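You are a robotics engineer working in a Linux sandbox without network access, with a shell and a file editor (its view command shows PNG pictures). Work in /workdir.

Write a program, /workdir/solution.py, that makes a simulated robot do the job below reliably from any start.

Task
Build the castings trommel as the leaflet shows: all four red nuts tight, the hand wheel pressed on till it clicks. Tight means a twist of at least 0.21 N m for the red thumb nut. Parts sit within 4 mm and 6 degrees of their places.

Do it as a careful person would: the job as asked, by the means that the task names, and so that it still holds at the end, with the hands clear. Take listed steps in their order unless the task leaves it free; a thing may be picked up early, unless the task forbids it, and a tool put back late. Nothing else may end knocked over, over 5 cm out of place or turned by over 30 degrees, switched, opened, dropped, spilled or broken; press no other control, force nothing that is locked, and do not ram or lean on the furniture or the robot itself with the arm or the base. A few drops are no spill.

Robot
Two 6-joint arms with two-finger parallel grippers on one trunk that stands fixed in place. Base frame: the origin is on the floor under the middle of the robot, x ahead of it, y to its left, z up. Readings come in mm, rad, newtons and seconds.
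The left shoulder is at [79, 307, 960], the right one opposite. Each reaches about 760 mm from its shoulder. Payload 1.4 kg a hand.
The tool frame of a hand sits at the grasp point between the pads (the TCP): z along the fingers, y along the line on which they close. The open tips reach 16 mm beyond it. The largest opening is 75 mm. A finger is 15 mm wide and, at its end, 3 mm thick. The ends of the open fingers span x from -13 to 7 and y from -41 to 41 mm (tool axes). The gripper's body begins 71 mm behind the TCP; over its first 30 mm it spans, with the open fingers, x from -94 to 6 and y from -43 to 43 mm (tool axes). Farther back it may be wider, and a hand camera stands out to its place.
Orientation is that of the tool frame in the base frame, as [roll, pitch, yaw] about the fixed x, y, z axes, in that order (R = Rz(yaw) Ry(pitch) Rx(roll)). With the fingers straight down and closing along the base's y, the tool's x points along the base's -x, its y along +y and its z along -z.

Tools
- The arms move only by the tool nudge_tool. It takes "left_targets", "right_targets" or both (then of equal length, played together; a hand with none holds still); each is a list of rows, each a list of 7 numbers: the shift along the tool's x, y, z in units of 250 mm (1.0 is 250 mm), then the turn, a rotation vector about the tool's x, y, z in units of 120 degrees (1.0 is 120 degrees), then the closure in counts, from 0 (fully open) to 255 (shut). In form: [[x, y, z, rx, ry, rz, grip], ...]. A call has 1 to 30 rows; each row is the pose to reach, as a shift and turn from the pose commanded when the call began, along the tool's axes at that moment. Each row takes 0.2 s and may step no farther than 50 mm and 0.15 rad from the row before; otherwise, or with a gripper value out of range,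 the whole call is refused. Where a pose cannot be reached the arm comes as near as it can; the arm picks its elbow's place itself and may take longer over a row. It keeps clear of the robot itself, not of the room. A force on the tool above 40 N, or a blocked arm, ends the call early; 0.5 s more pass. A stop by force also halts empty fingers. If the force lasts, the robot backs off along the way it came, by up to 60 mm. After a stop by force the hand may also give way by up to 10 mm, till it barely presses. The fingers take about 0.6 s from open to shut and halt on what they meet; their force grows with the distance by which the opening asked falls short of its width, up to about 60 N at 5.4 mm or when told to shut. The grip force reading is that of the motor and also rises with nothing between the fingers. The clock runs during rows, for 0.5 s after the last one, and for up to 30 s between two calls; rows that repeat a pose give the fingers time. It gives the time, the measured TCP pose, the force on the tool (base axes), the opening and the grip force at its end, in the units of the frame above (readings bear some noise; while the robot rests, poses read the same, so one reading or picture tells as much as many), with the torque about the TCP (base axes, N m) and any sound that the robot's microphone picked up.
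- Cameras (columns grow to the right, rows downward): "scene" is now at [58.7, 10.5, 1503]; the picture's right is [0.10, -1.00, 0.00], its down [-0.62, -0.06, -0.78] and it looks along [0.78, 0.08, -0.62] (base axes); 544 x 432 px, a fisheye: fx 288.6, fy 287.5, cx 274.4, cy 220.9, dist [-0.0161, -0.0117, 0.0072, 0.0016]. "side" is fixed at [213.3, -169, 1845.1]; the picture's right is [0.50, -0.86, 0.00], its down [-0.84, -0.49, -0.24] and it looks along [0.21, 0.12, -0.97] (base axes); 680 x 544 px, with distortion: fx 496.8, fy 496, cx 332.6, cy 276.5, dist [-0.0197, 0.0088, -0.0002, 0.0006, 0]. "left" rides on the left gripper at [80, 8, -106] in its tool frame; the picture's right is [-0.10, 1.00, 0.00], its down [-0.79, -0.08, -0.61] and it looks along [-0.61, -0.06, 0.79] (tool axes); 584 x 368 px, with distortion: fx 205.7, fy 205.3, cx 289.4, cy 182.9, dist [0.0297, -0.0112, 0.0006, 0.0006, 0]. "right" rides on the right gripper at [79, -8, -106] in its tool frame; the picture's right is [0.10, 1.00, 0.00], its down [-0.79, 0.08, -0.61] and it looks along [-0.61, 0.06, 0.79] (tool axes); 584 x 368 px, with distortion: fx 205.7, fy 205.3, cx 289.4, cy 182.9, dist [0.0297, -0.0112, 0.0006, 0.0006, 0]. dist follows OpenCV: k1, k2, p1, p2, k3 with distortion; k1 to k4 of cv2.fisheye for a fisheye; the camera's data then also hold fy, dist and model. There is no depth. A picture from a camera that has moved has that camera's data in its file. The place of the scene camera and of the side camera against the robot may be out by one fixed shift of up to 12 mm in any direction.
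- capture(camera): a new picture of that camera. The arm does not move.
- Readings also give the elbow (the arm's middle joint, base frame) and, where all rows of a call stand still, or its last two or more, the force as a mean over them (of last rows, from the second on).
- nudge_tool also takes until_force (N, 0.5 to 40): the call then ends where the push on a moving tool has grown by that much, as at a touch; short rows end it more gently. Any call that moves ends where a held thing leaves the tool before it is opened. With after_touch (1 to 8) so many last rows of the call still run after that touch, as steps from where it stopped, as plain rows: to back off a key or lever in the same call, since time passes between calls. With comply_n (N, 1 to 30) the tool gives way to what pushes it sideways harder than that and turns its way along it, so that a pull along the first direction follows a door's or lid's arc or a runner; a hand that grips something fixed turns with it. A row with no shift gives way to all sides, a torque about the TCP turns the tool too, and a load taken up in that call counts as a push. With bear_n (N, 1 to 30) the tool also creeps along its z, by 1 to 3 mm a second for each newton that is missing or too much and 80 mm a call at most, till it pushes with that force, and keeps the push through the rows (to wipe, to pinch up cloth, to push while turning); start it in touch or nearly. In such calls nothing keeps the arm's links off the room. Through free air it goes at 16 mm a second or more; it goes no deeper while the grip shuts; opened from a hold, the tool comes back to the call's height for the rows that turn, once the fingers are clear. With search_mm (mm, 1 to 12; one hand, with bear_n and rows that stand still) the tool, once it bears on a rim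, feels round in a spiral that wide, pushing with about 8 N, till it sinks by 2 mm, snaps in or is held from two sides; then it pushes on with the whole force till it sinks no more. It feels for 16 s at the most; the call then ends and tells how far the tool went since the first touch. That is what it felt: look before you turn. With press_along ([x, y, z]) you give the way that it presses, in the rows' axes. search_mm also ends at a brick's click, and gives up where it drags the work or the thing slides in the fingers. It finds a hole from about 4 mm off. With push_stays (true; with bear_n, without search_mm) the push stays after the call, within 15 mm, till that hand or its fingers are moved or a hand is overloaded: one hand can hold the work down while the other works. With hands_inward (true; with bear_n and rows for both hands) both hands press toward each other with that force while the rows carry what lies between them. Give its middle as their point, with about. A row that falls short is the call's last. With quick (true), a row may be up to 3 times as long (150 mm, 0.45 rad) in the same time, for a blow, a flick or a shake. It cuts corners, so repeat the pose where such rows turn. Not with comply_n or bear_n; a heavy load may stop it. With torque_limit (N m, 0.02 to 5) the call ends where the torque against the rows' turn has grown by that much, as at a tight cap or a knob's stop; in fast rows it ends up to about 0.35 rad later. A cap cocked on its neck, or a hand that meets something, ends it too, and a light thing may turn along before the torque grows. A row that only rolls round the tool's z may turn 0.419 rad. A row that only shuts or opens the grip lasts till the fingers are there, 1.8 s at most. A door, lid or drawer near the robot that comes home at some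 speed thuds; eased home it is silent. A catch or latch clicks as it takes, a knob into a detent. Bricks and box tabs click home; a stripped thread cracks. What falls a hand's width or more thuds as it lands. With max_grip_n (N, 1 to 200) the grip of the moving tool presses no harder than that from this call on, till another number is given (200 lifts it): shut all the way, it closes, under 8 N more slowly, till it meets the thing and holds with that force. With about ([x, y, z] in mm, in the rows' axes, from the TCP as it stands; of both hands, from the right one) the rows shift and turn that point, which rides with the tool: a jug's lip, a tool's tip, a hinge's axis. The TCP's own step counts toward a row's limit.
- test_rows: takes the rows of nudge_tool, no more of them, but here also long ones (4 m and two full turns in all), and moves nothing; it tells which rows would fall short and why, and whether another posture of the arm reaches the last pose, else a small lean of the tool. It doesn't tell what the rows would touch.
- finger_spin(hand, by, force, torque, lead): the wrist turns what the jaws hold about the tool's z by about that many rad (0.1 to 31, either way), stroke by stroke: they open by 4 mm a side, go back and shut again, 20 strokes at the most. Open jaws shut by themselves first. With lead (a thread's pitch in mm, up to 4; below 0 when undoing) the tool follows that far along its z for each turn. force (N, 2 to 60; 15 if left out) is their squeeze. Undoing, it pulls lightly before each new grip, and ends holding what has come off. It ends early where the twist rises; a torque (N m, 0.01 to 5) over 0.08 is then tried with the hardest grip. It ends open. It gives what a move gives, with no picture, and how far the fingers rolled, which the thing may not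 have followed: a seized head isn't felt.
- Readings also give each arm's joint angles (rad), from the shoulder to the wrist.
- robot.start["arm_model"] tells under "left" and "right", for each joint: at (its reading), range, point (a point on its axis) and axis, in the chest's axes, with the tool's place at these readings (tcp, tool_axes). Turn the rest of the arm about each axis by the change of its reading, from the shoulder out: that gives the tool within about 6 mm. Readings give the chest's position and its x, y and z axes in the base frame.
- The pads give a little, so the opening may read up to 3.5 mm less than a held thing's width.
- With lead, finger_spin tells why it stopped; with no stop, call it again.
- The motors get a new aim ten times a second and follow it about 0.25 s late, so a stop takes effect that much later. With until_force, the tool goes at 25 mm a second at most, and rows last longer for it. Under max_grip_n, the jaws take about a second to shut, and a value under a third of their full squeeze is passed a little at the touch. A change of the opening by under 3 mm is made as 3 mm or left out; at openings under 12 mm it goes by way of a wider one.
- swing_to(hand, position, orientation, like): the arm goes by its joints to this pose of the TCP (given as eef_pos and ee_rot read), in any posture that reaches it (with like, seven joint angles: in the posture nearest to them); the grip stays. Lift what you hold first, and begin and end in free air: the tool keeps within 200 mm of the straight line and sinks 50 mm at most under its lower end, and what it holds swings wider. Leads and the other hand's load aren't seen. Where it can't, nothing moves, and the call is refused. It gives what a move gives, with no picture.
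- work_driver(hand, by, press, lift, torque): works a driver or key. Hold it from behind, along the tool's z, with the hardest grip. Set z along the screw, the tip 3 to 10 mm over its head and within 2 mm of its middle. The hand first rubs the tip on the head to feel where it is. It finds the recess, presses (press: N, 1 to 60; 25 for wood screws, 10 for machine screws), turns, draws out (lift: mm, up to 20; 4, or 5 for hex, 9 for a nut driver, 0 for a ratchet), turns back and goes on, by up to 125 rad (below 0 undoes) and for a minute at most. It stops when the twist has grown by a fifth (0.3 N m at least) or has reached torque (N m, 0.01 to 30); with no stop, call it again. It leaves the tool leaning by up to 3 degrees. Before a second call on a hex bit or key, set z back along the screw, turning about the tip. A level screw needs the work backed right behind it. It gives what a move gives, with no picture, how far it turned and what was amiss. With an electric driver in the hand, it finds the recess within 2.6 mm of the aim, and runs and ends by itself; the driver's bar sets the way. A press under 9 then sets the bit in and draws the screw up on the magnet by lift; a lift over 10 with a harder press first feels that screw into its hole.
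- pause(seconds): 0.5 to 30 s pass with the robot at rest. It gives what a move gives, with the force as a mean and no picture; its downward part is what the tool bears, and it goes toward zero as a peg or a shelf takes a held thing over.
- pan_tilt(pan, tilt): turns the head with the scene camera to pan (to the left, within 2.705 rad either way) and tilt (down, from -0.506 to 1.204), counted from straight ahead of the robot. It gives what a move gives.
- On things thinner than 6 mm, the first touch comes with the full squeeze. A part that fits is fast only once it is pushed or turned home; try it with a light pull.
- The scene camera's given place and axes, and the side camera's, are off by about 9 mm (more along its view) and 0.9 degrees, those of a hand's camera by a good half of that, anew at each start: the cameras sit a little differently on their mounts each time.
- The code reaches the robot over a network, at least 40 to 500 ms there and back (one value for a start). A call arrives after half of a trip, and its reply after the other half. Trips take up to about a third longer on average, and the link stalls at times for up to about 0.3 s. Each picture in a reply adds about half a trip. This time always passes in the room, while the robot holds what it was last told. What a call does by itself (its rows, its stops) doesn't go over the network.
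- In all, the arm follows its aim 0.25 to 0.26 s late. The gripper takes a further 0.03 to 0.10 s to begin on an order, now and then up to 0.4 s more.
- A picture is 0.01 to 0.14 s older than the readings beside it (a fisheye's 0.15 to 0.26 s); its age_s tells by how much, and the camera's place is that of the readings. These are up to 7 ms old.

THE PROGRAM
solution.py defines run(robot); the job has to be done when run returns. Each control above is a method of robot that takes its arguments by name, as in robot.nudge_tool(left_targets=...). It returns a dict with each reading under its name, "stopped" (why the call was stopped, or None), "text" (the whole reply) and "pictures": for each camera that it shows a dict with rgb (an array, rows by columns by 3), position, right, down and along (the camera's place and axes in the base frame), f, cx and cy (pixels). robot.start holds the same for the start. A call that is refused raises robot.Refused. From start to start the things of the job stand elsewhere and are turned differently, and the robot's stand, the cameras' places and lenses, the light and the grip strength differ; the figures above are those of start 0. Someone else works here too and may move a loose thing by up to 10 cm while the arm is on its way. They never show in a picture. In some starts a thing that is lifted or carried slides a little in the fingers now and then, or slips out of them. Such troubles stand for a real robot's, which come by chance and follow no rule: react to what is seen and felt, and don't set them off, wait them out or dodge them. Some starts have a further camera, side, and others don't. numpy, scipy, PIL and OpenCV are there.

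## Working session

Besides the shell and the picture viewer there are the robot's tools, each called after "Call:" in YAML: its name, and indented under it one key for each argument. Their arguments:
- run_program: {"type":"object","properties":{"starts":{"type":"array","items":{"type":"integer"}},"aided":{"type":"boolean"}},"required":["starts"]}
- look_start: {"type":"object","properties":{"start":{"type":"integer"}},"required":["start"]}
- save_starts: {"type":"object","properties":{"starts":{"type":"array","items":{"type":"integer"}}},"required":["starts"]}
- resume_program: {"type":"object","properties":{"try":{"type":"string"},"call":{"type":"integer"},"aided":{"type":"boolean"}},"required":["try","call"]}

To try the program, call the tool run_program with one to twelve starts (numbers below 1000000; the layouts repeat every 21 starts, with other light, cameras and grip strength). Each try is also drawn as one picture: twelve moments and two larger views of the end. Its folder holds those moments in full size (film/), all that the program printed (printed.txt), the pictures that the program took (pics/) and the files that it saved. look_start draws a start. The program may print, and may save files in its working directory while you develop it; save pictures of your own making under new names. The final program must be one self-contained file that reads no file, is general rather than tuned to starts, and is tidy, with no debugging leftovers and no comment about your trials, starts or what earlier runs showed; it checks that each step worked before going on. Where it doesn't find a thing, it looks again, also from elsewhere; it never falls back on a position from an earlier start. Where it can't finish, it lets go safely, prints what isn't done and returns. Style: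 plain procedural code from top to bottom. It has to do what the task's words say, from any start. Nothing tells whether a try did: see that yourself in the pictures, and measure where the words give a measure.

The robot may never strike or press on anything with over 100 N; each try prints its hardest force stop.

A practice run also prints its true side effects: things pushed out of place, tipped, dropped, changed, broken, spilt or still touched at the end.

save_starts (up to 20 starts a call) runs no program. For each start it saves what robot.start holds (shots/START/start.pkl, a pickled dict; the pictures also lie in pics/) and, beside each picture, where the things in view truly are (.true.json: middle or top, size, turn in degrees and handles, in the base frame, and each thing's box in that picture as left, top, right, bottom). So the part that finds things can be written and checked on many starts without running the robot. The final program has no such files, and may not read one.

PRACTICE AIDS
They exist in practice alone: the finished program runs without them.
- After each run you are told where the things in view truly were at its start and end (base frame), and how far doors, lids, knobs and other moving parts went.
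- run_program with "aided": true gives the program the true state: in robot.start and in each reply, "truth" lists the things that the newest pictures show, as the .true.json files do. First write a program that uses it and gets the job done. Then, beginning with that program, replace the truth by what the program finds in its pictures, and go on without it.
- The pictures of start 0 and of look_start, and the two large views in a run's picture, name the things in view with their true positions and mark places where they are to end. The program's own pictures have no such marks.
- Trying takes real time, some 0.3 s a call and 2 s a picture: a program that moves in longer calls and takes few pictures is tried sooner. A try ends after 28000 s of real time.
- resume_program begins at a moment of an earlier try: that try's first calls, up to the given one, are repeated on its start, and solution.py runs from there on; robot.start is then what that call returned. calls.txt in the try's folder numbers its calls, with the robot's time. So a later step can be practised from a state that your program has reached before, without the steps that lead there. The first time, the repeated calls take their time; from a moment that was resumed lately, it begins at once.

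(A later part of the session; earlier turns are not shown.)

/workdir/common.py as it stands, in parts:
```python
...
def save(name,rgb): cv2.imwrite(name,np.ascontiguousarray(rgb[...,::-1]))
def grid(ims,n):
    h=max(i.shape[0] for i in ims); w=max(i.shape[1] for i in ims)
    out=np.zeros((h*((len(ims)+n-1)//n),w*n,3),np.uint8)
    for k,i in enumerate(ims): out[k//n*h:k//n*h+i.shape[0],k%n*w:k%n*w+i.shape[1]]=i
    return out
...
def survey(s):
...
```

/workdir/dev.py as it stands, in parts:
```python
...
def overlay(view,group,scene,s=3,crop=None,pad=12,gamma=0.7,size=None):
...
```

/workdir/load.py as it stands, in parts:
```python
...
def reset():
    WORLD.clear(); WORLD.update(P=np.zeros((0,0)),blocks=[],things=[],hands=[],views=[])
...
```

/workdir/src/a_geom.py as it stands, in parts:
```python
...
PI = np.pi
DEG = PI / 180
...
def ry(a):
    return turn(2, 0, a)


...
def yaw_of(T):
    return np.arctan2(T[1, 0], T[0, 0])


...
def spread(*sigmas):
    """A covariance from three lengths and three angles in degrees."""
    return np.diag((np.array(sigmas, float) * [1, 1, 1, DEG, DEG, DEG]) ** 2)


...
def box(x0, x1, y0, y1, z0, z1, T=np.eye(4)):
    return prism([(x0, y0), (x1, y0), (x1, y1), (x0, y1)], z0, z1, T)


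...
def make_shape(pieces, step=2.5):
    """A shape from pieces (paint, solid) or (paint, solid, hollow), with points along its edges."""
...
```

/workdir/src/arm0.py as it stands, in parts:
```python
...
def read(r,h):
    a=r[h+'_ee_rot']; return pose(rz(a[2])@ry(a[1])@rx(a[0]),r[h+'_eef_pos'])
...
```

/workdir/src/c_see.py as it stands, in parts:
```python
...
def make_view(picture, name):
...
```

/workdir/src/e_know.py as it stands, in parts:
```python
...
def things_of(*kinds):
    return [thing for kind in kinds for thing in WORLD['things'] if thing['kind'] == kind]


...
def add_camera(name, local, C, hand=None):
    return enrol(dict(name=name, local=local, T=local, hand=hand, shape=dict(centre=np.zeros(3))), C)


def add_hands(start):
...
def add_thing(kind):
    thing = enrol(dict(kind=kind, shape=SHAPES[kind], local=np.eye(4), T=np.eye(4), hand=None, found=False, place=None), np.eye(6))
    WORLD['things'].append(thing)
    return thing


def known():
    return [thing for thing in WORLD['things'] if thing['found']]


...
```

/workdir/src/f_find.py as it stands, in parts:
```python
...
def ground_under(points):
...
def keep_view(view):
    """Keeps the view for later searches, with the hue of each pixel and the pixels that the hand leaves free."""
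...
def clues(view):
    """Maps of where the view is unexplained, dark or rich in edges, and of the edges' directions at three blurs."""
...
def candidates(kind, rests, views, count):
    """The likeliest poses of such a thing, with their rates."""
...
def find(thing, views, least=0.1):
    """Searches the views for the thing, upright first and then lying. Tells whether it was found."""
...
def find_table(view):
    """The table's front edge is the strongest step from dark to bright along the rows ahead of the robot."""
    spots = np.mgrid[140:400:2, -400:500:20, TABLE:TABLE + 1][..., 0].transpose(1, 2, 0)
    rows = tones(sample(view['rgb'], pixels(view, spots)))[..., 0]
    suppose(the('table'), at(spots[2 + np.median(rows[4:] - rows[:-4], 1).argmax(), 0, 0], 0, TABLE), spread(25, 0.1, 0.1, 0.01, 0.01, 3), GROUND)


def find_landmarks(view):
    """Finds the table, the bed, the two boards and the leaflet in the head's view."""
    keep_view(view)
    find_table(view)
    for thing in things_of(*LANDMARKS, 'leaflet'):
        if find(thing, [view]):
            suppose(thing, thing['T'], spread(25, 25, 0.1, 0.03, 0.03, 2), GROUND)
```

```bash
cd /workdir && cat src/f_find.py load.py common.py dev.py
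```

```text
# ---------------------------------------------------------------- finding a thing anywhere on the table

HUES = ('grey', 'wood', 'beech', 'yellow', 'orange', 'red', 'green', 'blue')
GROUND = dict(T=np.eye(4), hand=None)


def ground_under(points):
    height = np.full(np.shape(points)[:-1], TABLE)
    for thing in things_of(*LANDMARKS):
        if thing['found']:
            half, top = ((152, 92), 14) if thing['kind'] == 'bed' else ((142, 170), BOARD)
            height[(np.abs(apply(inv(thing['T']), points)[..., :2]) < half).all(-1)] = TABLE + top
    return height


def hue_of(chroma):
    misses = []
    for name in HUES:
        c = np.float32(PAINTS[name][1:])
        share = np.clip(chroma @ c / (c @ c), *((0.8, 1.3) if name in ('wood', 'beech') else (0.6, 2)))
        misses.append(norm(chroma - share[..., None] * c))
    return np.argmin(misses, 0).astype(np.uint8)


def blot(view, mask, things):
    for thing in things:
        points = apply(thing['T'], thing['shape']['corners'])
        if apply(inv(view['T']), points)[:, 2].min() > 5:
            cv2.fillConvexPoly(mask, cv2.convexHull(pixels(view, points).clip(-3000, 3000).astype(np.int32)), 0)
    return mask


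def keep_view(view):
    """Keeps the view for later searches, with the hue of each pixel and the pixels that the hand leaves free."""
    camera, tone = view['camera'], tones(view['rgb'])
    view.update(T=camera['T'], slopes={})
    view['free'] = blot(view, np.ones(tone.shape[:2], np.uint8), [t for t in scene_of(camera) if t.get('mask')])
    view['free'][230:] *= not camera['hand']
    spots = np.mgrid[250:600:8, -450:600:8, TABLE + 5:TABLE + 6].reshape(3, -1).T
    uv = pixels(view, spots)
    u, v = uv[in_picture(view, uv)].astype(int).T
    chroma = tone[v, u, 1:][view['free'][v, u] > 0]
    chroma, white = np.r_[chroma, chroma - PAINTS['wood'][1:]], np.array([0.08, 0.13])
    for width in (0.06, 0.04, 0.02):
        weight = np.exp(-0.5 * (norm(chroma - white) / width) ** 2)
        white = (weight @ chroma + white) / (weight.sum() + 1)
    view['hue'] = hue_of(tone[..., 1:] - np.float32(white))
    WORLD['views'] = WORLD['views'][-8:] + [view]


def clues(view):
    """Maps of where the view is unexplained, dark or rich in edges, and of the edges' directions at three blurs."""
    tone = cv2.GaussianBlur(tones(view['rgb']), (0, 0), 0.7)
    du, dv = cv2.Sobel(tone, -1, 1, 0), cv2.Sobel(tone, -1, 0, 1)
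    grain = np.stack([(du * du - dv * dv).sum(-1), 2 * (du * dv).sum(-1)], -1) / ((du * du + dv * dv).sum(-1)[..., None] + 0.15 ** 2)
    free = blot(view, view['free'].copy(), [t for t in known() if t['kind'] not in LANDMARKS + ('table',)])
    free = cv2.erode(free, np.ones((3, 3), np.uint8), borderValue=0).astype(np.float32)
    around = cv2.GaussianBlur(tone[..., 0] * free, (0, 0), 25) / (cv2.GaussianBlur(free, (0, 0), 25) + 1e-6)
    grains = [cv2.GaussianBlur(grain * free[..., None], (0, 0), blur) for blur in (2.4, 1.4, 0.6)]
    return dict(view=view, free=free, dark=np.clip((around - tone[..., 0]) * 2, 0, 1), grains=[g / (norm(g)[..., None] + 0.3) for g in grains],
                busy=np.clip(4 * cv2.GaussianBlur(norm(grain) * free, (0, 0), 4) - 0.2, 0, 1))


def likeness(clue, paint):
    hue = hue_of(np.float32(paint[1:]))
    like = (clue['view']['hue'] == hue).astype(np.float32)
    if paint[0] < -1:
        like = np.maximum(0.4 * like * clue['busy'], clue['dark'] * (clue['view']['hue'] <= 1))
    elif hue == 0:
        like *= clue['busy'] * (1 - clue['dark'] * (paint[0] > 0))
    return cv2.GaussianBlur(like, (0, 0), 1.2)


def pattern(shape, rest):
    """The thing as it rests on the ground about its middle, with edge and face points that mostly show from above."""
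    rng = np.random.default_rng(0)
    T = at(*-apply(rest, shape['centre'])[:2], -apply(rest, shape['points'])[:, 2].min()) @ rest
    thing, shown, spots = dict(shape=shape, T=T), np.zeros(len(shape['points'])), []
    points = apply(T, shape['points'])
    for eye in apply(rz(np.arange(6) * PI / 3 + 0.3), (500, 0, 800)):
        to_eye = apply(inv(T), eye) - shape['points']
        on = np.flatnonzero(shape['sharp'] | ((to_eye * shape['n1']).sum(1) * (to_eye * shape['n2']).sum(1) < 0))
        shown[on] += cast([thing], eye, unit(points[on] - eye))[0] > norm(points[on] - eye) - 0.8
        rays = unit(centre_of(thing) + rng.uniform(-1, 1, (300, 3)) * shape['radius'] - eye)
        depth, owner, paint = cast([thing], eye, rays)
        spots.append(np.c_[eye + depth[:, None] * rays, paint][owner == 0])
    some, spots = rng.choice(len(points), 90, replace=False, p=shown ** 2 / (shown ** 2).sum()), rng.permutation(np.concatenate(spots))[:45]
    paints, which = np.unique(spots[:, 3:], axis=0, return_inverse=True)
    return dict(T=T, points=points[some], ahead=apply(T, shape['points'] + shape['along'])[some], spots=spots[:, :3], paints=paints,
                which=which.ravel(), radius=shape['radius'])


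def poses_of(tries):
    return (at(*tries[:, :3].T) @ rx(tries[:, 3]) @ ry(tries[:, 4]) @ rz(tries[:, 5])).astype(np.float32)


def rate(tries, form, maps, level, edges, spots):
    """How well colours and edges in all the views bear out each try: x, y, z, two tilts and yaw."""
    poses, sums = poses_of(tries), np.zeros((4, len(tries)))
    for clue, likes in maps:
        view = clue['view']
        size = form['radius'] * view['focal'][0] / norm(tries[:, :3] - view['T'][:3, 3])
        seen = np.flatnonzero(in_picture(view, pixels(view, tries[:, :3]), -10) & (size > form['radius'] / 3 * (not view['fisheye'])))
        for k in np.array_split(seen, len(seen) // 1000 + 1)[:len(seen)]:
            uv, weight = pixels(view, apply(poses[k], form['spots'][:spots])), np.minimum(size[k] / form['radius'], 1)
            free = sample(clue['free'], uv)
            like = sum(sample(image, uv) * (form['which'][:spots] == n) for n, image in enumerate(likes))
            sums[:2, k] += weight * [(like * free).mean(1), free.mean(1)]
            if edges:
                uv = pixels(view, apply(poses[k], form['points'][:edges]))
                a, b = np.moveaxis(pixels(view, apply(poses[k], form['ahead'][:edges])) - uv, -1, 0)
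                grain, free = sample(clue['grains'][level], uv), sample(clue['free'], uv)
                agree = (grain[..., 0] * (b * b - a * a) - grain[..., 1] * 2 * a * b) / (a * a + b * b + 1e-3)
                sums[2:, k] += weight * [(agree * free).mean(1), free.mean(1)]
    return sums[0] / (sums[1] + 0.1) * (sums[2] / (sums[3] + 0.1) + 0.1)


def candidates(kind, rests, views, count):
    """The likeliest poses of such a thing, with their rates."""
    rng, all_clues, found = np.random.default_rng(0), [clues(view) for view in views], []
    front = the('table')['T'][0, 3] if the('table')['found'] else 200
    grid = np.mgrid[front - 10:front + 540:7, -620:720:7].reshape(2, -1).T
    grid = np.c_[grid, np.zeros((len(grid), 4))]
    grid[:, 2] = ground_under(grid[:, :3])
    for rest in rests:
        form = pattern(SHAPES[kind], rest)
        maps, size = [(clue, [likeness(clue, paint) for paint in form['paints']]) for clue in all_clues], form['radius']
        grid[:, 5] = rng.uniform(-PI, PI, len(grid))
        colour = rate(grid, form, maps, 0, 0, 12) ** 3 + 1e-9
        tries = grid[rng.choice(len(grid), 7000 if kind in ('stand', 'hopper', 'white_pan') else 2500, p=colour / colour.sum())]
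        tries[:, 5] = rng.uniform(-PI, PI, len(tries))
        scale = np.array([1, 1, 1, 0, 0, 0.6 * size])
        step = np.array([4, 4, 0, 0, 0, 7 / size]) * (1 + size / 150) + np.array([0, 0, 2, 0.06, 0.06, 0]) * (size < 150)
        for level, keep, width in ((0, 24, 1), (0, 14, 0.6), (1, 9, 0.4), (2, 6, 0.25), (2, count, 0)):
            score = rate(tries, form, maps, level, 45 if keep == 24 else 90, 20 if keep == 24 else 45)
            score *= 1 - 0.8 * (tries[:, 3:5] ** 2).sum(1) - 0.0005 * (tries[:, 2] - ground_under(tries[:, :3])) ** 2
            best = []
            for _ in range(keep):
                best.append((score.max(), tries[score.argmax()]))
                score[norm(wrap(tries - best[-1][1], np.array([1e5] * 5 + [PERIODS.get(kind, 2 * PI)])) * scale) < 8 + size / 8] -= 1
            tries = np.array([t for _, t in best])
            tries = np.r_[tries, (tries + rng.normal(size=(45, keep, 6)) * step * width).reshape(-1, 6)]
        found += [(score, poses_of(t[None])[0] @ form['T']) for score, t in best]
    return sorted(found, key=lambda f: -f[0])[:count]


def examine(shape, T, C, views):
    """Refines a pose in the three views that show it best. Returns the pose, its covariance and how well it fits."""
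    def worth(view):
        uv = pixels(view, apply(T, shape['points'][::7]))
        return (sample(view['free'], uv[None])[0] * in_picture(view, uv)).mean() * view['focal'][0] / norm(view['T'][:3, 3] - T[:3, 3])
    scores = []
    for view in sorted(views, key=worth)[:-4:-1]:
        thing = dict(shape=shape, T=T)
        fit = match(view, [thing], known() + [thing], centre_of(thing), C + spread(1, 1, 1, 0.5, 0.5, 0.5), count=2, most=200)
        gain = C @ inv(np.eye(6) + fit['info'] @ (C + spread(1, 1, 1, 1, 1, 1)))
        T, C = twist(gain @ fit['pull'], fit['centre']) @ T, C - gain @ fit['info'] @ C
        scores.append((fit['score'], worth(view) + 1e-6))
    return T, (C + C.T) / 2, np.average([s for s, _ in scores], weights=[w for _, w in scores])


def level_out(thing):
    """A thing that stands about upright on one level stands exactly so."""
    T, points = thing['T'], thing['shape']['points']
    foot = apply(T, points[points[:, 2] < 0.1])
    heights = ground_under(np.concatenate([foot + 4 * way for way in (X, -X, Y, -Y)]))
    if np.ptp(heights) == 0 and T[2, 2] > np.cos(6 * DEG + 2 / thing['shape']['radius']) and abs(T[2, 3] - heights[0]) < 4:
        info = np.diag([0.3, 0.3 * DEG, 0.3 * DEG] ** np.full(3, -2.0))
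        learn(sway(thing, T[:3, 3])[2:5], info, info @ np.r_[heights[0] - T[2, 3], np.cross(T[:3, 2], Z)[:2]], np.zeros((3, 3)))


def find(thing, views, least=0.1):
    """Searches the views for the thing, upright first and then lying. Tells whether it was found."""
    kind, shape, results = thing['kind'], thing['shape'], []
    thing['found'] = False
    C = spread(3, 3, 2.5, 5, 5, 5) if shape['radius'] < 150 else spread(4, 4, 0.1, 0.05, 0.05, 2)
    for rests in ([np.eye(4)], OTHER_RESTS.get(kind, [])):
        if rests and not any(r[0] > 0.3 for r in results):
            found = candidates(kind, rests, views, 4)
            for score, T in found:
                if score > 0.6 * found[0][0]:
                    T, left, fit = examine(shape, T, C, views)
                    results.append((np.sqrt(max(score, 0)) * fit, T, left, score, fit))
    for view in views:
        view['slopes'] = {}
    thing['results'] = results
    score, T, left = max(results, key=lambda r: r[0], default=(0, None, None))[:3]
    if score > least:
        suppose(thing, T, left + C / 6, GROUND)
        if kind not in LANDMARKS + ('leaflet', 'roller'):
            level_out(thing)
    return thing['found']


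def find_table(view):
    """The table's front edge is the strongest step from dark to bright along the rows ahead of the robot."""
    spots = np.mgrid[140:400:2, -400:500:20, TABLE:TABLE + 1][..., 0].transpose(1, 2, 0)
    rows = tones(sample(view['rgb'], pixels(view, spots)))[..., 0]
    suppose(the('table'), at(spots[2 + np.median(rows[4:] - rows[:-4], 1).argmax(), 0, 0], 0, TABLE), spread(25, 0.1, 0.1, 0.01, 0.01, 3), GROUND)


def find_landmarks(view):
    """Finds the table, the bed, the two boards and the leaflet in the head's view."""
    keep_view(view)
    find_table(view)
    for thing in things_of(*LANDMARKS, 'leaflet'):
        if find(thing, [view]):
            suppose(thing, thing['T'], spread(25, 25, 0.1, 0.03, 0.03, 2), GROUND)
import sys,os,glob; sys.path.insert(0,'/workdir')
from common import *
for _f in sorted(glob.glob('/workdir/src/[a-z]_*.py')): exec(compile(open(_f).read(),_f,'exec'))
exec(open('/workdir/dev.py').read())
cv2.setNumThreads(1)
NAMES={'trommel bed plate':'bed','roller stand':'stand','white brush post':'post','yellow roller':'roller','black catch pan':'black_pan','orange catch pan':'orange_pan','white catch pan':'white_pan','mesh brush':'brush','mesh drum':'drum','feed hopper':'hopper','red thumb nut':'nut'}
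def reset():
    WORLD.clear(); WORLD.update(P=np.zeros((0,0)),blocks=[],things=[],hands=[],views=[])
def true_T(t):
    k=NAMES[t['name']]; return at(*t['centre'])@rz(t['yaw']*DEG)@(ry(PI/2) if k=='roller' else np.eye(4))@at(*-SHAPES[k]['centre'][:2],-(70 if k=='bed' else SHAPES[k]['centre'][2]))
import numpy as np, cv2, json, pickle, glob
def camR(c): return np.array([c['right'],c['down'],c['along']],float)
def project(c,P):
    P=np.asarray(P,float).reshape(-1,3)
    q=(P-np.asarray(c['position']))@camR(c).T
    d=np.asarray(c['dist'],float)
    if c['model']=='fisheye':
        r=np.hypot(q[:,0],q[:,1]); th=np.arctan2(r,q[:,2])
        td=th*(1+d[0]*th**2+d[1]*th**4+d[2]*th**6+d[3]*th**8)
        s=td/np.maximum(r,1e-9); x=q[:,0]*s; y=q[:,1]*s
    else:
        z=np.maximum(q[:,2],1e-3)
        a=q[:,0]/z; b=q[:,1]/z; r2=np.minimum(a*a+b*b,4.0)
        k=1+d[0]*r2+d[1]*r2**2+d[4]*r2**3
        x=a*k+2*d[2]*a*b+d[3]*(r2+2*a*a); y=b*k+d[2]*(r2+2*b*b)+2*d[3]*a*b
    return np.stack([c['f']*x+c['cx'],c['fy']*y+c['cy']],1)
def topview(c,z=749,x0=800,x1=150,y0=750,y1=-650,s=0.5):
    xs=np.arange(x0,x1,-1/s); ys=np.arange(y0,y1,-1/s)
    X,Y=np.meshgrid(xs,ys,indexing='ij')
    uv=project(c,np.stack([X,Y,0*X+z],-1)).reshape(X.shape+(2,)).astype(np.float32)
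    return cv2.remap(c['rgb'],uv[...,0],uv[...,1],cv2.INTER_CUBIC)
def start(s): return pickle.load(open(f'/workdir/shots/{s}/start.pkl','rb'))
def truth(s):
    th={}
    for f in glob.glob(f'/workdir/shots/{s}/pics/*.true.json'):
        for t in json.load(open(f))['things']:
            th[(t['name'],tuple(t['centre']))]=t
    return [th[k] for k in sorted(th)]
def save(name,rgb): cv2.imwrite(name,np.ascontiguousarray(rgb[...,::-1]))
def grid(ims,n):
    h=max(i.shape[0] for i in ims); w=max(i.shape[1] for i in ims)
    out=np.zeros((h*((len(ims)+n-1)//n),w*n,3),np.uint8)
    for k,i in enumerate(ims): out[k//n*h:k//n*h+i.shape[0],k%n*w:k%n*w+i.shape[1]]=i
    return out
def rays(c,uv):
    uv=np.asarray(uv,float).reshape(-1,1,2); K=np.array([[c['f'],0,c['cx']],[0,c['fy'],c['cy']],[0,0,1.]]); d=np.asarray(c['dist'],float)
    n=(cv2.fisheye.undistortPoints(uv,K,d) if c['model']=='fisheye' else cv2.undistortPoints(uv,K,d)).reshape(-1,2)
    v=np.c_[n,np.ones(len(n))]@camR(c); return v/np.linalg.norm(v,axis=1)[:,None]
def onplane(c,uv,z):
    v=rays(c,uv); p=np.asarray(c['position']); return p+v*((z-p[2])/v[:,2])[:,None]
def tri(cs,uvs):
    A=np.zeros((3,3));b=np.zeros(3)
    for c,uv in zip(cs,uvs):
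        v=rays(c,uv)[0]; M=np.eye(3)-np.outer(v,v); A+=M; b+=M@np.asarray(c['position'])
    return np.linalg.solve(A,b)
np.set_printoptions(precision=2,suppress=True,linewidth=170)
def pics(run):
    L=pickle.load(open(glob.glob(f'/workdir/runs/{run}_*')[0]+'/log.pkl','rb')); out=[]; last=None
    for e in L:
        n,k,r=e[:3]
        if 't' in r: last=r
        if n=='capture':
            c=dict(r['pictures'][k['camera']]); c.update(name=k['camera'],tag=e[4] if len(e)>4 else None,r=last,truth=r.get('truth'),cmd=e[3] if len(e)>3 else None); out.append(c)
    return out
def label(im,t):
    im=np.ascontiguousarray(im); cv2.putText(im,str(t),(3,16),0,0.55,(255,255,0),2); return im
def plot(series,w=600,h=300,title='',line=True):
    im=np.full((h,w,3),255,np.uint8); cols=[(220,0,0),(0,0,220),(0,150,0),(200,120,0),(150,0,150),(0,150,150)]
    X=np.concatenate([np.asarray(s[0],float) for s in series]);Y=np.concatenate([np.asarray(s[1],float) for s in series])
    f=lambda x,y:(int(20+(x-X.min())/(np.ptp(X)+1e-9)*(w-30)),int(h-15-(y-Y.min())/(np.ptp(Y)+1e-9)*(h-35)))
    cv2.line(im,f(X.min(),0),f(X.max(),0),(180,180,180))
    for k,(x,y) in enumerate(series):
        p=[f(a,b) for a,b in zip(x,y)]
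        for a in p: cv2.circle(im,a,2,cols[k%6],-1)
        if line:
            for a,b in zip(p,p[1:]): cv2.line(im,a,b,cols[k%6],1,cv2.LINE_AA)
    cv2.putText(im,'%s y %.4g..%.4g x %.4g..%.4g'%(title,Y.min(),Y.max(),X.min(),X.max()),(5,14),0,0.45,(0,0,0),1,cv2.LINE_AA); return im
def survey(s):
    L=pickle.load(open(glob.glob(f'/workdir/runs/00[78]_start{s}')[0]+'/log.pkl','rb')); out=[]; last=None; tr={}
    for e in L:
        n,k,r=e[:3]
        if 't' in r: last=r
        if n=='capture':
            out.append((k['camera'],r['pictures'][k['camera']],last))
            for t in r['truth']: tr[(t['name'],tuple(t['centre']))]=t
    return out,list(tr.values())
# offline helpers that need the solution's vision code; exec after the sources
import time
def overlay(view,group,scene,s=3,crop=None,pad=12,gamma=0.7,size=None):
    E=[outline(view,t,scene,3000) for t in group]; uv=np.concatenate([e['uv'] for e in E])
    H,W=view['rgb'].shape[:2]
    if crop is None: crop=(0,0,W,H) if not len(uv) else (max(0,int(uv[:,0].min())-pad),max(0,int(uv[:,1].min())-pad),min(W,int(uv[:,0].max())+pad),min(H,int(uv[:,1].max())+pad))
    x0,y0,x1,y1=crop
    if size: s=min(size[0]/(x1-x0),size[1]/(y1-y0))
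    im=cv2.resize(view['rgb'][y0:y1,x0:x1],None,fx=s,fy=s,interpolation=cv2.INTER_CUBIC).clip(0,255); im=(255*(im/255)**gamma).astype(np.uint8)
    for e in E:
        for p,st in zip(e['uv'],e['step']):
            c=((p-[x0,y0]+0.5)*s-0.5)*16; cv2.circle(im,(int(c[0]),int(c[1])),12 if s>1.6 else 4,(0,255,255) if st.any() else (255,0,255),-1,cv2.LINE_AA,4)
    return np.ascontiguousarray(im[::-1,::-1] if view['name'] in('left','right') else im)
```

View /workdir/start0/pics/000_scene.png

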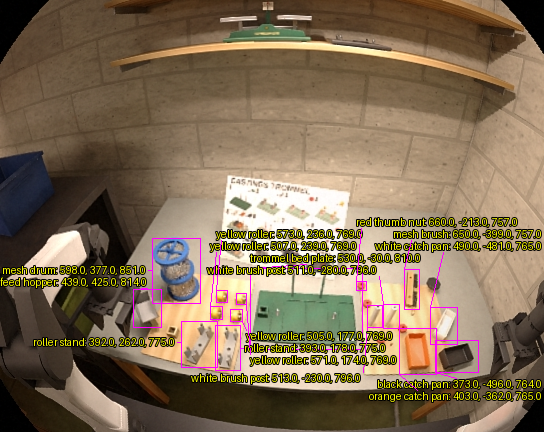

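```bash
cd /workdir && cat src/e3.py; ls tmp; ls start0/pics; cat runs/007_start0/printed.txt | head -60; cat runs/007_start0/calls.txt | cut -c1-200
```

```text
import pickle, os, time
LOG=[]
H={'left':dict(name='left',side=1,shoulder=np.array([60,300,960.])),'right':dict(name='right',side=-1,shoulder=np.array([60,-300,960.]))}
S={}
def call(name,**k):
    t=time.time(); r=getattr(S['robot'],name)(**k); LOG.append((name,k,r,{h:np.array(H[h].get('cmd',0)) for h in H},S.get('tag'),time.time()-t))
    if r.get('stopped') or 'out of reach' in r['text']: print(name,S.get('tag'),r['text'][:300])
    if 't' in r: note(r)
    return r
def note(r):
    for h in H.values():
        j=r[h['name']+'_joint angles']; s=-h['side']; h['q']=np.array([s*j[0],j[1],j[3],j[4],s*(j[5]-PI/2),s*j[6]])
def swing(h,q):
    T=plain_pose(h,q); s=-h['side']; h['cmd']=q
    try: call('swing_to',hand=h['name'],position=T[:3,3].tolist(),orientation=Rotation.from_matrix(T[:3,:3]).as_euler('xyz').tolist(),like=[float(x) for x in (s*q[0],q[1],0,q[2],q[3],s*q[4]+PI/2,s*q[5])])
    except S['robot'].Refused as e: print('refused',e); h['cmd']=h['q']
def fine(h,qs):
    out=[]; a=h['cmd']
    for b in qs:
        for n in range(1,80):
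            Q=np.linspace(a,b,n+1); P=plain_pose(h,Q); D=inv(P[:-1])@P[1:]
            if norm(D[:,:3,3]).max()<48 and Rotation.from_matrix(D[:,:3,:3]).magnitude().max()<.145: break
        out+=list(Q[1:]); a=b
    return out
def play(**paths):
    paths={k:fine(H[k],v) for k,v in paths.items()}; n=max(map(len,paths.values()))
    paths={k:v+v[-1:]*(n-len(v)) for k,v in paths.items()}
    for i in range(0,n,30):
        kw={}
        for k,v in paths.items():
            h=H[k]; D=inv(plain_pose(h,h['cmd']))@plain_pose(h,v[i:i+30]); h['cmd']=v[i:i+30][-1]
            kw[k+'_targets']=[list(r)+[0] for r in np.c_[D[:,:3,3]/250,Rotation.from_matrix(D[:,:3,:3]).as_rotvec()/(120*DEG)].tolist()]
        call('nudge_tool',**kw)
def run(robot):
  t0=time.time(); print('began',t0)
  try:
    S['robot']=robot; note(robot.start); n=int(os.getcwd().split('start')[-1])
    call('pan_tilt',pan=0.1,tilt=1.05)
    for h in H.values(): swing(h,h['q']+[0,-.08,0,-.1,0,0])
    park=lambda h:np.array([.35*h['side'],-.3,1.5,1.2,0,0])
    play(**{k:[np.r_[h['cmd'][0],park(h)[1:]],park(h)] for k,h in H.items()})
    S['tag']='survey'; call('capture',camera='scene')
    for k,h in H.items():
        s=h['side']
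        for az,r,tilt,roll in ((np.arctan2(60-300*s,430),350,0,0),(0,450,15,.5),(.55*s,380,5,-.4),(.15*s,250,0,0)):
            q=plain_joints(h,at(*h['shoulder'])@rz(az)@at(r,0,45)@ry(PI-tilt*DEG)@rz(roll*s)); q=np.clip(q,LOWEST+.03,HIGHEST-.03)
            play(**{k:[q,q]}); call('capture',camera=k)
        if k=='left': play(left=[park(h)])
    print('survey',time.time()-t0,LOG[-2][2]['t'])
    if n%21<4:
        rng=np.random.default_rng(n); q0=plain_joints(h,at(450,-100,1000)@ry(PI-.3)); play(right=[q0,q0]); db=np.array([5,10,10,9,5,5])*1e-3
        for name,seq in (('d1',np.array([2.6,-2.3,2,-1.7,1.4,-1.1,.7,0])),('d2',np.repeat([1.7,-1.4,1.15,-.9,.6,0],2)[:-1]),('one',np.array([-3,-3,-2,-1.3,-.7,-.3,0]))):
            S['tag']=name
            for i in range(9):
                g=q0+rng.uniform(-1,1,6)*.008; play(right=[g+db*a for a in seq])
    print('all',time.time()-t0)
  finally:
    pickle.dump(LOG,open('log.pkl','wb'))
a.png
armfit.py
b.png
ba.pkl
ba.py
cal33.pkl
ff.py
fs.py
mount33.pkl
sv.pkl
t.py
vt.pkl
000_left.json
000_left.png
000_right.json
000_right.png
000_scene.json
000_scene.png
000_side.json
000_side.png
began 1798106732.4319847
survey 41.151931285858154 28.9
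all 105.63223576545715
1 1.4 s pan_tilt
2 2.2 s swing_to
3 3.2 s swing_to
4 5.9 s nudge_tool
5 6.1 s capture
6 8.6 s nudge_tool
7 8.7 s capture
8 10.6 s nudge_tool
9 10.8 s capture
10 13.9 s nudge_tool
11 14.0 s capture
12 16.1 s nudge_tool
13 16.3 s capture
14 18.2 s nudge_tool
15 20.9 s nudge_tool
16 21.1 s capture
17 23.4 s nudge_tool
18 23.6 s capture
19 26.7 s nudge_tool
20 26.8 s capture
21 28.9 s nudge_tool
22 29.1 s capture
23 31.4 s nudge_tool
24 33.7 s nudge_tool
25 35.9 s nudge_tool
26 38.2 s nudge_tool
27 40.4 s nudge_tool
28 42.6 s nudge_tool
29 45.0 s nudge_tool
30 47.2 s nudge_tool
31 49.5 s nudge_tool
32 51.7 s nudge_tool
33 54.6 s nudge_tool
34 57.4 s nudge_tool
35 60.4 s nudge_tool
36 63.4 s nudge_tool
37 66.3 s nudge_tool
38 69.1 s nudge_tool
39 72.1 s nudge_tool
40 74.9 s nudge_tool
41 77.8 s nudge_tool
42 79.8 s nudge_tool
43 81.9 s nudge_tool
44 84.0 s nudge_tool
45 86.0 s nudge_tool
46 88.1 s nudge_tool
47 90.1 s nudge_tool
48 92.2 s nudge_tool
49 94.2 s nudge_tool
50 96.3 s nudge_tool
```

```bash
cd /workdir && cat > tmp/t1.py <<'EOF'
exec(open('/workdir/load.py').read())
import sys
KINDS=['table','leaflet','bed','left_board','right_board']
ims=[]
for s in range(21):
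    reset(); V,tr=survey(s); t0=time.time()
    add_hands(V[0][2])
    for k in KINDS: add_thing(k)
    v=make_view(V[0][1],'scene'); v['camera']=add_camera('scene',v['given'],spread(7,7,10,.6,.6,.6))
    find_landmarks(v)
    b=[t for t in tr if 'bed' in t['name']][0]
    print(s,'%.1fs'%(time.time()-t0),'edge %.0f'%the('table')['T'][0,3],' '.join('%s(%.0f %.0f %.0f|%s)'%(t['kind'][:5],*t['T'][:2,3],yaw_of(t['T'])/DEG,','.join('%.2f'%r[0] for r in t['results'])) for t in WORLD['things'][1:]),b['centre'][:2],b['yaw'])
    ims.append(overlay(v,known(),known(),s=1))
save('tmp/a.png',grid(ims[:12],4)); save('tmp/b.png',grid(ims[12:],3))
EOF
export OMP_NUM_THREADS=1 OPENBLAS_NUM_THREADS=1; python3 tmp/t1.py
```

```text
0 1.6s edge 306 leafl(736 81 -10|0.23,0.10,0.12,0.10) bed(539 -34 -90|0.25,0.21,0.11) left_(504 289 -90|0.10,0.08,0.07,0.15) right(497 285 -91|0.21,0.09,0.09,0.11) [530.0, -30.0] -90.0
1 1.6s edge 308 leafl(727 48 -1|0.15,0.10,0.15,0.13) bed(538 59 -89|0.24,0.18,0.07,0.08) left_(499 414 -94|0.14,0.19,0.13,0.14) right(493 409 87|0.19,0.19,0.12,0.10) [530.0, 70.0] -90.0
2 1.6s edge 294 leafl(685 41 -1|0.19,0.17,0.14,0.09) bed(520 73 -91|0.17,0.13,0.08,0.08) left_(506 379 -93|0.13,0.06,0.16,0.10) right(495 -238 -90|0.16,0.15,0.15,0.07) [530.0, 70.0] -90.0
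3 1.6s edge 244 leafl(570 -575 89|0.11,0.13,0.09,0.11) bed(467 187 -90|0.24,0.20,0.10,0.07) left_(463 510 -89|0.14,0.09,0.19,0.16) right(457 503 -89|0.24,0.20,0.21,0.21) [466.0, 172.0] -90.0
4 1.6s edge 302 leafl(734 108 -2|0.26,0.18,0.15,0.10) bed(534 61 -89|0.18,0.22,0.07,0.08) left_(506 373 -90|0.15,0.19,0.14,0.09) right(501 370 90|0.21,0.14,0.19,0.17) [530.0, 70.0] -90.0
5 1.6s edge 250 leafl(661 135 -9|0.30,0.17,0.18,0.13) bed(487 133 -90|0.19,0.15,0.09,0.08) left_(464 -183 89|0.07,0.10,0.05,0.05) right(457 -182 -90|0.19,0.19,0.05,0.11) [480.0, 120.0] -90.0
6 1.6s edge 296 leafl(734 -45 -3|0.25,0.14,0.17,0.11) bed(531 23 -90|0.23,0.17,0.09,0.06) left_(492 335 -92|0.16,0.14,0.13,0.08) right(487 333 90|0.23,0.21,0.18,0.13) [530.0, 20.0] -90.0
7 1.6s edge 288 leafl(724 148 -9|0.24,0.10,0.17,0.09) bed(493 36 8|0.24,0.18,0.08,0.09) left_(481 340 91|0.09,0.05,0.13,0.05) right(477 338 -88|0.11,0.16,0.09,0.07) [502.0, 28.0] 8.0
8 1.6s edge 300 leafl(729 44 -4|0.20,0.17,0.16,0.16) bed(506 100 10|0.22,0.19,0.14,0.15) left_(512 381 -90|0.12,0.09,0.19,0.06) right(505 375 -89|0.21,0.16,0.19,0.15) [501.0, 107.0] 10.0
9 1.6s edge 256 leafl(700 90 4|0.29,0.20,0.09,0.15) bed(479 63 11|0.23,0.18,0.12,0.08) left_(455 -239 88|0.15,0.16,0.06,0.09) right(450 -235 90|0.19,0.21,0.23,0.10) [468.0, 69.0] 11.0
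10 1.7s edge 286 leafl(715 -2 9|0.25,0.21,0.17,0.10) bed(490 23 -170|0.25,0.21,0.09,0.10) left_(493 -264 89|0.11,0.10,0.07,0.11) right(485 296 -90|0.15,0.18,0.18,0.15) [504.0, 24.0] -170.0
11 1.6s edge 190 leafl(630 -1 0|0.28,0.24,0.15,0.08) bed(449 27 -89|0.22,0.18,0.09,0.07) left_(403 345 -90|0.18,0.12,0.07,0.09) right(403 -290 90|0.20,0.21,0.21,0.21) [454.0, 18.0] -89.0
12 1.6s edge 212 leafl(643 71 -0|0.27,0.09,0.21,0.08) bed(450 72 -91|0.24,0.19,0.09,0.10) left_(419 385 -91|0.18,0.19,0.16,0.09) right(423 -249 91|0.22,0.18,0.16,0.10) [439.0, 70.0] -91.0
13 1.3s edge 252 leafl(701 182 -5|0.33,0.12,0.11,0.15) bed(453 130 -8|0.27,0.23,0.13) left_(467 -167 87|0.20,0.07,0.10,0.06) right(460 -168 87|0.22,0.13,0.11,0.17) [448.0, 118.0] -9.0
14 1.6s edge 292 leafl(727 91 -2|0.25,0.11,0.15,0.09) bed(526 13 -90|0.22,0.18,0.10,0.09) left_(501 353 -86|0.15,0.17,0.19,0.09) right(495 349 -86|0.23,0.23,0.17,0.09) [530.0, 20.0] -90.0
15 1.6s edge 294 leafl(658 57 -6|0.22,0.24,0.09,0.11) bed(504 -77 -171|0.25,0.20,0.10,0.09) left_(496 296 -87|0.12,0.13,0.16,0.06) right(491 288 93|0.15,0.08,0.17,0.16) [505.0, -72.0] -170.0
16 1.6s edge 254 leafl(606 116 -3|0.19,0.26,0.24,0.10) bed(456 -17 -169|0.25,0.20,0.11,0.12) left_(467 343 -92|0.15,0.14,0.17,0.13) right(461 338 -91|0.17,0.17,0.19,0.14) [451.0, -15.0] -168.0
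17 1.6s edge 200 leafl(624 34 -2|0.26,0.08,0.23,0.15) bed(399 93 168|0.21,0.18,0.09,0.05) left_(405 -237 93|0.13,0.12,0.05,0.10) right(406 369 89|0.17,0.18,0.17,0.18) [402.0, 89.0] 168.0
18 1.6s edge 310 leafl(696 127 2|0.17,0.20,0.08,0.09) bed(531 132 154|0.24,0.19,0.10,0.09) left_(532 436 -92|0.16,0.18,0.08,0.08) right(526 430 -92|0.21,0.22,0.11,0.11) [514.0, 128.0] 154.0
19 1.6s edge 200 leafl(546 179 -0|0.21,0.22,0.15,0.07) bed(381 141 176|0.19,0.16,0.08,0.04) left_(400 -178 93|0.16,0.13,0.08,0.11) right(391 405 -90|0.17,0.17,0.18,0.17) [385.0, 149.0] 177.0
20 1.6s edge 300 leafl(676 179 -1|0.22,0.22,0.17,0.14) bed(586 81 -88|0.26,0.20,0.08,0.09) left_(514 412 -94|0.15,0.18,0.06,0.06) right(507 411 -93|0.23,0.22,0.18,0.07) [581.0, 68.0] -88.0
```

```bash
cd /workdir && python3 - <<'EOF'
import re
s=open('src/f_find.py').read()
s=s.replace('''def candidates(kind, rests, views, count):
    """The likeliest poses of such a thing, with their rates."""
    rng, all_clues, found = np.random.default_rng(0), [clues(view) for view in views], []
    front = the('table')['T'][0, 3] if the('table')['found'] else 200
    grid = np.mgrid[front - 10:front + 540:7, -620:720:7].reshape(2, -1).T
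    grid = np.c_[grid, np.zeros((len(grid), 4))]
    grid[:, 2] = ground_under(grid[:, :3])
''','''def candidates(kind, rests, views, count, near, within):
    """The likeliest poses of such a thing, within some x, y and yaw of a place, with their rates."""
    rng, all_clues, found = np.random.default_rng(0), [clues(view) for view in views], []
    grid = np.zeros((int(within[0] * within[1] / 12) + 100, 6))
    grid[:, [0, 1, 5]] = near + rng.uniform(-1, 1, (len(grid), 3)) * within
    grid[:, 2] = ground_under(grid[:, :3])
''')
s=s.replace('''        grid[:, 5] = rng.uniform(-PI, PI, len(grid))
''','')
s=s.replace('''        tries = grid[rng.choice(len(grid), 7000 if kind in ('stand', 'hopper', 'white_pan') else 2500, p=colour / colour.sum())]
        tries[:, 5] = rng.uniform(-PI, PI, len(tries))
''','''        many = min(7000 if kind in ('stand', 'hopper', 'white_pan') else 2500, 3 * len(grid))
        tries = grid[rng.choice(len(grid), many, p=colour / colour.sum())]
        tries[:, 5] = near[2] + rng.uniform(-1, 1, many) * within[2]
''')
s=s.replace('def find(thing, views, least=0.1):','def find(thing, views, near, within, least=0.1):')
s=s.replace('candidates(kind, rests, views, 4)','candidates(kind, rests, views, 4, near, within)')
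s=s[:s.index('def find_landmarks')]+'''def find_landmarks(view):
    """Finds the table, the bed, the two boards and the leaflet in the head's view."""
    keep_view(view)
    find_table(view)
    front = the('table')['T'][0, 3]
    if not find(the('bed'), [view], (front + 250, 50, 0), (200, 400, PI)):
        return False
    y = the('bed')['T'][1, 3]
    find(the('left_board'), [view], (front + 200, y + 350, -PI / 2), (100, 200, 0.2), 0.07)
    find(the('right_board'), [view], (front + 200, y - 350, -PI / 2), (100, 200, 0.2), 0.07)
    find(the('leaflet'), [view], (front + 420, y, 0), (120, 300, 0.3), 0.07)
    return all(thing['found'] for thing in things_of(*LANDMARKS))
'''
open('src/f_find.py','w').write(s)
EOF
export OMP_NUM_THREADS=1 OPENBLAS_NUM_THREADS=1; python3 tmp/t1.py
```

```text
0 1.4s edge 306 leafl(740 80 -9|0.26,0.19,0.12,0.10) bed(540 -34 -90|0.25,0.20,0.10) left_(504 289 -90|0.09,0.08,0.15,0.05) right(515 -352 -94|0.14,0.09,0.08,0.09) [530.0, -30.0] -90.0
1 1.4s edge 308 leafl(735 46 0|0.22,0.17,0.11,0.08) bed(538 59 -89|0.24,0.18,0.07,0.09) left_(499 414 -94|0.19,0.05,0.10,0.06) right(504 -261 -87|0.18,0.11,0.07,0.05) [530.0, 70.0] -90.0
2 1.4s edge 294 leafl(609 16 -2|0.18,0.26,0.08,0.10) bed(520 73 -90|0.17,0.13,0.07,0.09) left_(505 379 -92|0.16,0.08,0.05,0.12) right(495 -238 -90|0.16,0.04,0.06,0.10) [530.0, 70.0] -90.0
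3 1.3s edge 244 leafl(602 254 -4|0.22,0.25,0.13,0.14) bed(466 188 -89|0.24,0.20,0.10) left_(463 510 -89|0.19,0.10,0.08,0.09) right(454 -129 -90|0.22,0.08,0.08,0.04) [466.0, 172.0] -90.0
4 1.4s edge 302 leafl(734 108 -2|0.25,0.17,0.09,0.12) bed(534 62 -89|0.18,0.22,0.08,0.09) left_(506 374 -90|0.19,0.09,0.08,0.07) right(518 -256 -89|0.17,0.07,0.04,0.08) [530.0, 70.0] -90.0
5 1.5s edge 250 leafl(661 135 -9|0.30,0.17,0.10,0.11) bed(488 133 -90|0.19,0.14,0.09,0.08) left_(477 484 -93|0.11,0.05,0.05,0.06) right(462 -184 -91|0.14,0.05,0.09,0.05) [480.0, 120.0] -90.0
6 1.5s edge 296 leafl(735 -45 -3|0.24,0.19,0.10,0.19) bed(531 23 -90|0.22,0.17,0.06,0.11) left_(492 335 -92|0.15,0.07,0.05,0.06) right(494 -317 -86|0.18,0.09,0.08,0.05) [530.0, 20.0] -90.0
7 1.4s edge 288 leafl(723 148 -9|0.24,0.19,0.10,0.11) bed(490 35 8|0.22,0.17,0.12,0.10) left_(484 341 -91|0.05,0.05,0.11,0.12) right(489 -295 -93|0.09,0.09,0.03,0.04) [502.0, 28.0] 8.0
8 1.4s edge 300 leafl(737 45 -5|0.27,0.10,0.10,0.09) bed(506 100 10|0.22,0.19,0.13,0.16) left_(512 381 -90|0.19,0.10,0.10,0.07) right(513 -256 -90|0.16,0.09,0.07,0.05) [501.0, 107.0] 10.0
9 1.4s edge 256 leafl(701 90 4|0.30,0.22,0.08,0.11) bed(479 63 11|0.18,0.23,0.11,0.07) left_(456 358 -89|0.09,0.16,0.08,0.12) right(455 -237 -90|0.20,0.06,0.09,0.10) [468.0, 69.0] 11.0
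10 1.4s edge 286 leafl(715 -3 9|0.25,0.21,0.10,0.09) bed(491 23 -170|0.25,0.21,0.12,0.10) left_(489 297 -91|0.10,0.05,0.16,0.08) right(491 -264 -91|0.09,0.04,0.09,0.14) [504.0, 24.0] -170.0
11 1.4s edge 190 leafl(630 -1 0|0.28,0.25,0.13,0.09) bed(449 27 -89|0.22,0.18,0.09,0.09) left_(403 345 -90|0.18,0.08,0.08,0.14) right(404 -290 -89|0.21,0.11,0.12,0.10) [454.0, 18.0] -89.0
12 1.4s edge 212 leafl(642 71 -0|0.27,0.21,0.09,0.15) bed(450 72 -90|0.24,0.19,0.12,0.09) left_(419 385 -91|0.19,0.10,0.08,0.07) right(421 -249 -89|0.22,0.10,0.11,0.08) [439.0, 70.0] -91.0
13 1.4s edge 252 leafl(701 182 -5|0.33,0.13,0.23) bed(453 130 -8|0.27,0.23,0.14,0.11) left_(455 449 -90|0.17,0.13,0.06,0.11) right(466 -168 -92|0.23,0.13,0.05,0.07) [448.0, 118.0] -9.0
14 1.4s edge 292 leafl(727 91 -2|0.25,0.12,0.13,0.10) bed(526 13 -90|0.22,0.17,0.07,0.09) left_(503 353 -86|0.18,0.10,0.10,0.11) right(507 -310 -90|0.16,0.10,0.05,0.09) [530.0, 20.0] -90.0
15 1.4s edge 294 leafl(659 56 -6|0.22,0.23,0.10,0.10) bed(503 -77 -170|0.25,0.21,0.09,0.09) left_(496 296 -87|0.17,0.05,0.07,0.09) right(504 -353 -91|0.15,0.05,0.08,0.09) [505.0, -72.0] -170.0
16 1.4s edge 254 leafl(606 116 -3|0.18,0.25,0.24,0.09) bed(457 -17 -169|0.25,0.20,0.11) left_(467 344 -92|0.17,0.06,0.09,0.09) right(461 -298 -91|0.18,0.10,0.10,0.10) [451.0, -15.0] -168.0
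17 1.5s edge 200 leafl(623 33 -2|0.26,0.11,0.10,0.23) bed(399 93 168|0.21,0.18,0.08,0.05) left_(404 369 -93|0.14,0.05,0.07,0.04) right(403 -236 -87|0.18,0.12,0.09,0.10) [402.0, 89.0] 168.0
18 1.5s edge 310 leafl(751 124 1|0.21,0.19,0.09,0.13) bed(531 132 154|0.24,0.20,0.10,0.09) left_(533 436 -92|0.18,0.08,0.08,0.07) right(523 -180 -91|0.19,0.03,0.05,0.08) [514.0, 128.0] 154.0
19 1.5s edge 200 leafl(621 174 -1|0.22,0.22,0.21,0.09) bed(381 141 176|0.19,0.16,0.08,0.07) left_(394 404 -90|0.15,0.07,0.06,0.07) right(401 -182 -86|0.18,0.13,0.12,0.12) [385.0, 149.0] 177.0
20 1.5s edge 300 leafl(676 179 -1|0.22,0.23,0.10,0.12) bed(586 81 -88|0.26,0.20,0.08,0.11) left_(514 411 -94|0.18,0.08,0.06,0.08) right(508 -232 -90|0.19,0.11,0.11,0.04) [581.0, 68.0] -88.0
```

View /workdir/tmp/b.png

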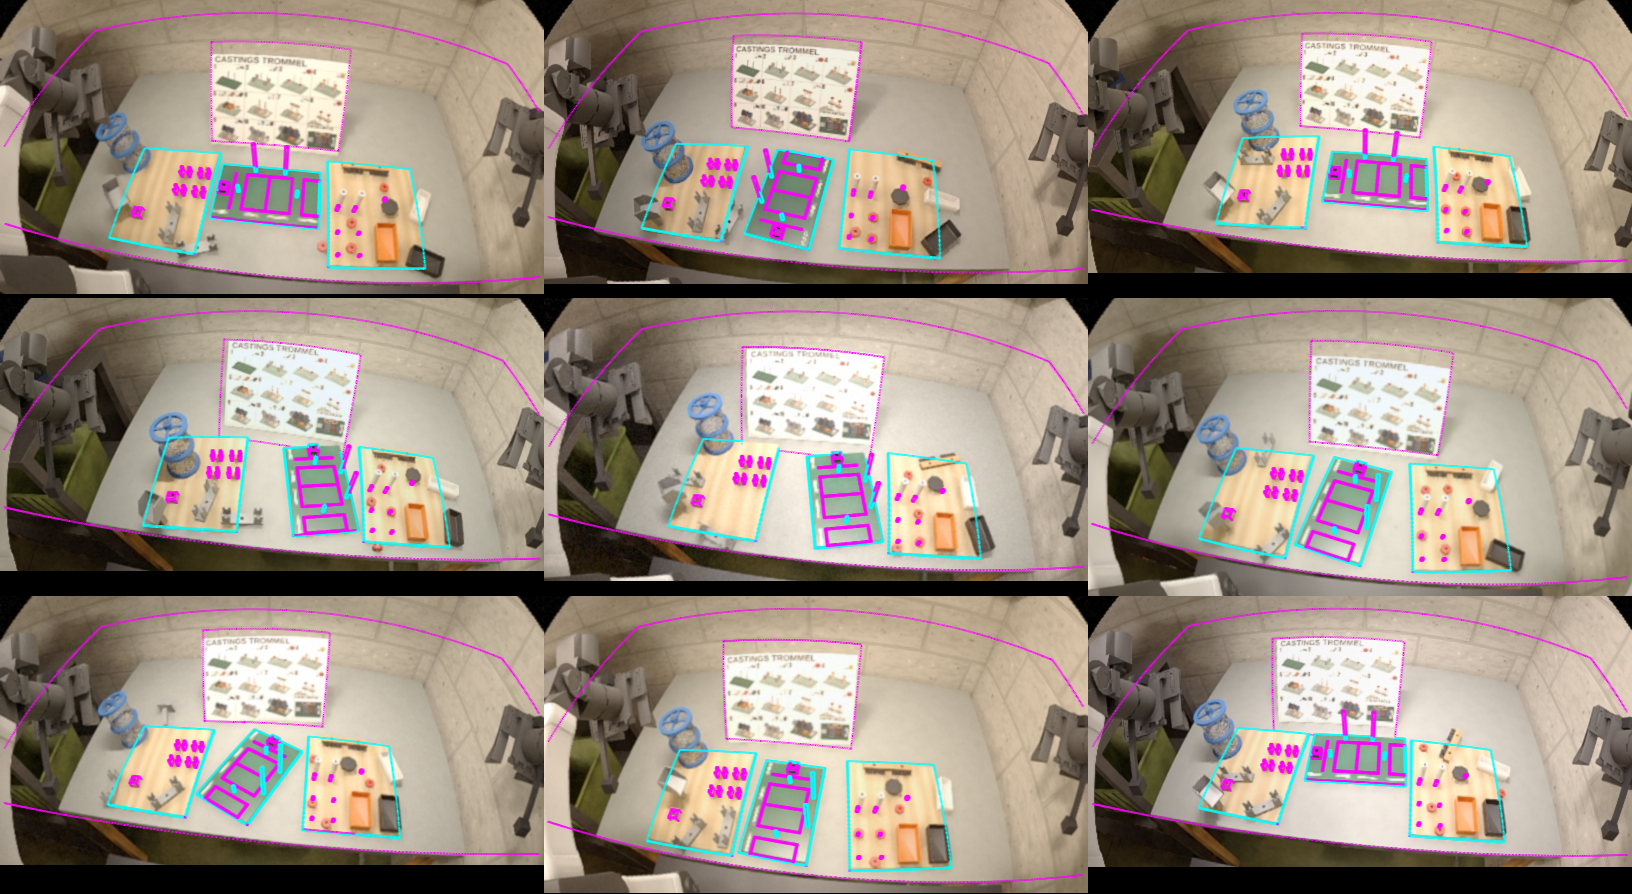

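```bash
cd /workdir && cat > tmp/t2.py <<'EOF'
exec(open('/workdir/load.py').read())
KINDS=['table','leaflet','bed','left_board','right_board']
res={}
for s in (0,2,3,5,9,12,13,16,19,20):
    reset(); V,tr=survey(s); t0=time.time()
    add_hands(V[0][2])
    for k in KINDS: add_thing(k)
    v=make_view(V[0][1],'scene'); v['camera']=add_camera('scene',v['given'],spread(7,7,10,.6,.6,.6))
    find_landmarks(v); L=the('leaflet'); T=L['T'].copy()
    for h,lean in ((297,20),(297,25),(297,30),(315,30),(315,25),(297,15),(280,20)):
        SHAPES['leaflet']=L['shape']=make_shape([('white', box(0, 1, -210, 210, 0, h, ry(lean * DEG)))], 8)
        find(L,[v],(T[0,3],T[1,3],yaw_of(T)),(50,30,.1),0.05)
        res.setdefault((h,lean),[]).append(max(r[0] for r in L['results']))
for k,v in res.items(): print(k,np.mean(v),np.array(v))
EOF
export OMP_NUM_THREADS=1 OPENBLAS_NUM_THREADS=1; python3 tmp/t2.py
```

```text
(297, 20) 0.29554671368640306 [0.31 0.26 0.33 0.26 0.3  0.31 0.33 0.29 0.27 0.29]
(297, 25) 0.2976603101071936 [0.3  0.31 0.32 0.3  0.29 0.3  0.33 0.29 0.34 0.2 ]
(297, 30) 0.2630187900178988 [0.23 0.32 0.21 0.27 0.27 0.35 0.27 0.2  0.3  0.2 ]
(315, 30) 0.28474136420979757 [0.27 0.24 0.36 0.24 0.28 0.29 0.35 0.31 0.25 0.26]
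(315, 25) 0.2970395689828913 [0.31 0.26 0.37 0.32 0.3  0.29 0.31 0.29 0.23 0.3 ]
(297, 15) 0.27973584078890024 [0.29 0.24 0.31 0.29 0.27 0.27 0.31 0.26 0.28 0.29]
(280, 20) 0.26569230259050225 [0.26 0.29 0.29 0.17 0.25 0.27 0.3  0.25 0.32 0.25]
```

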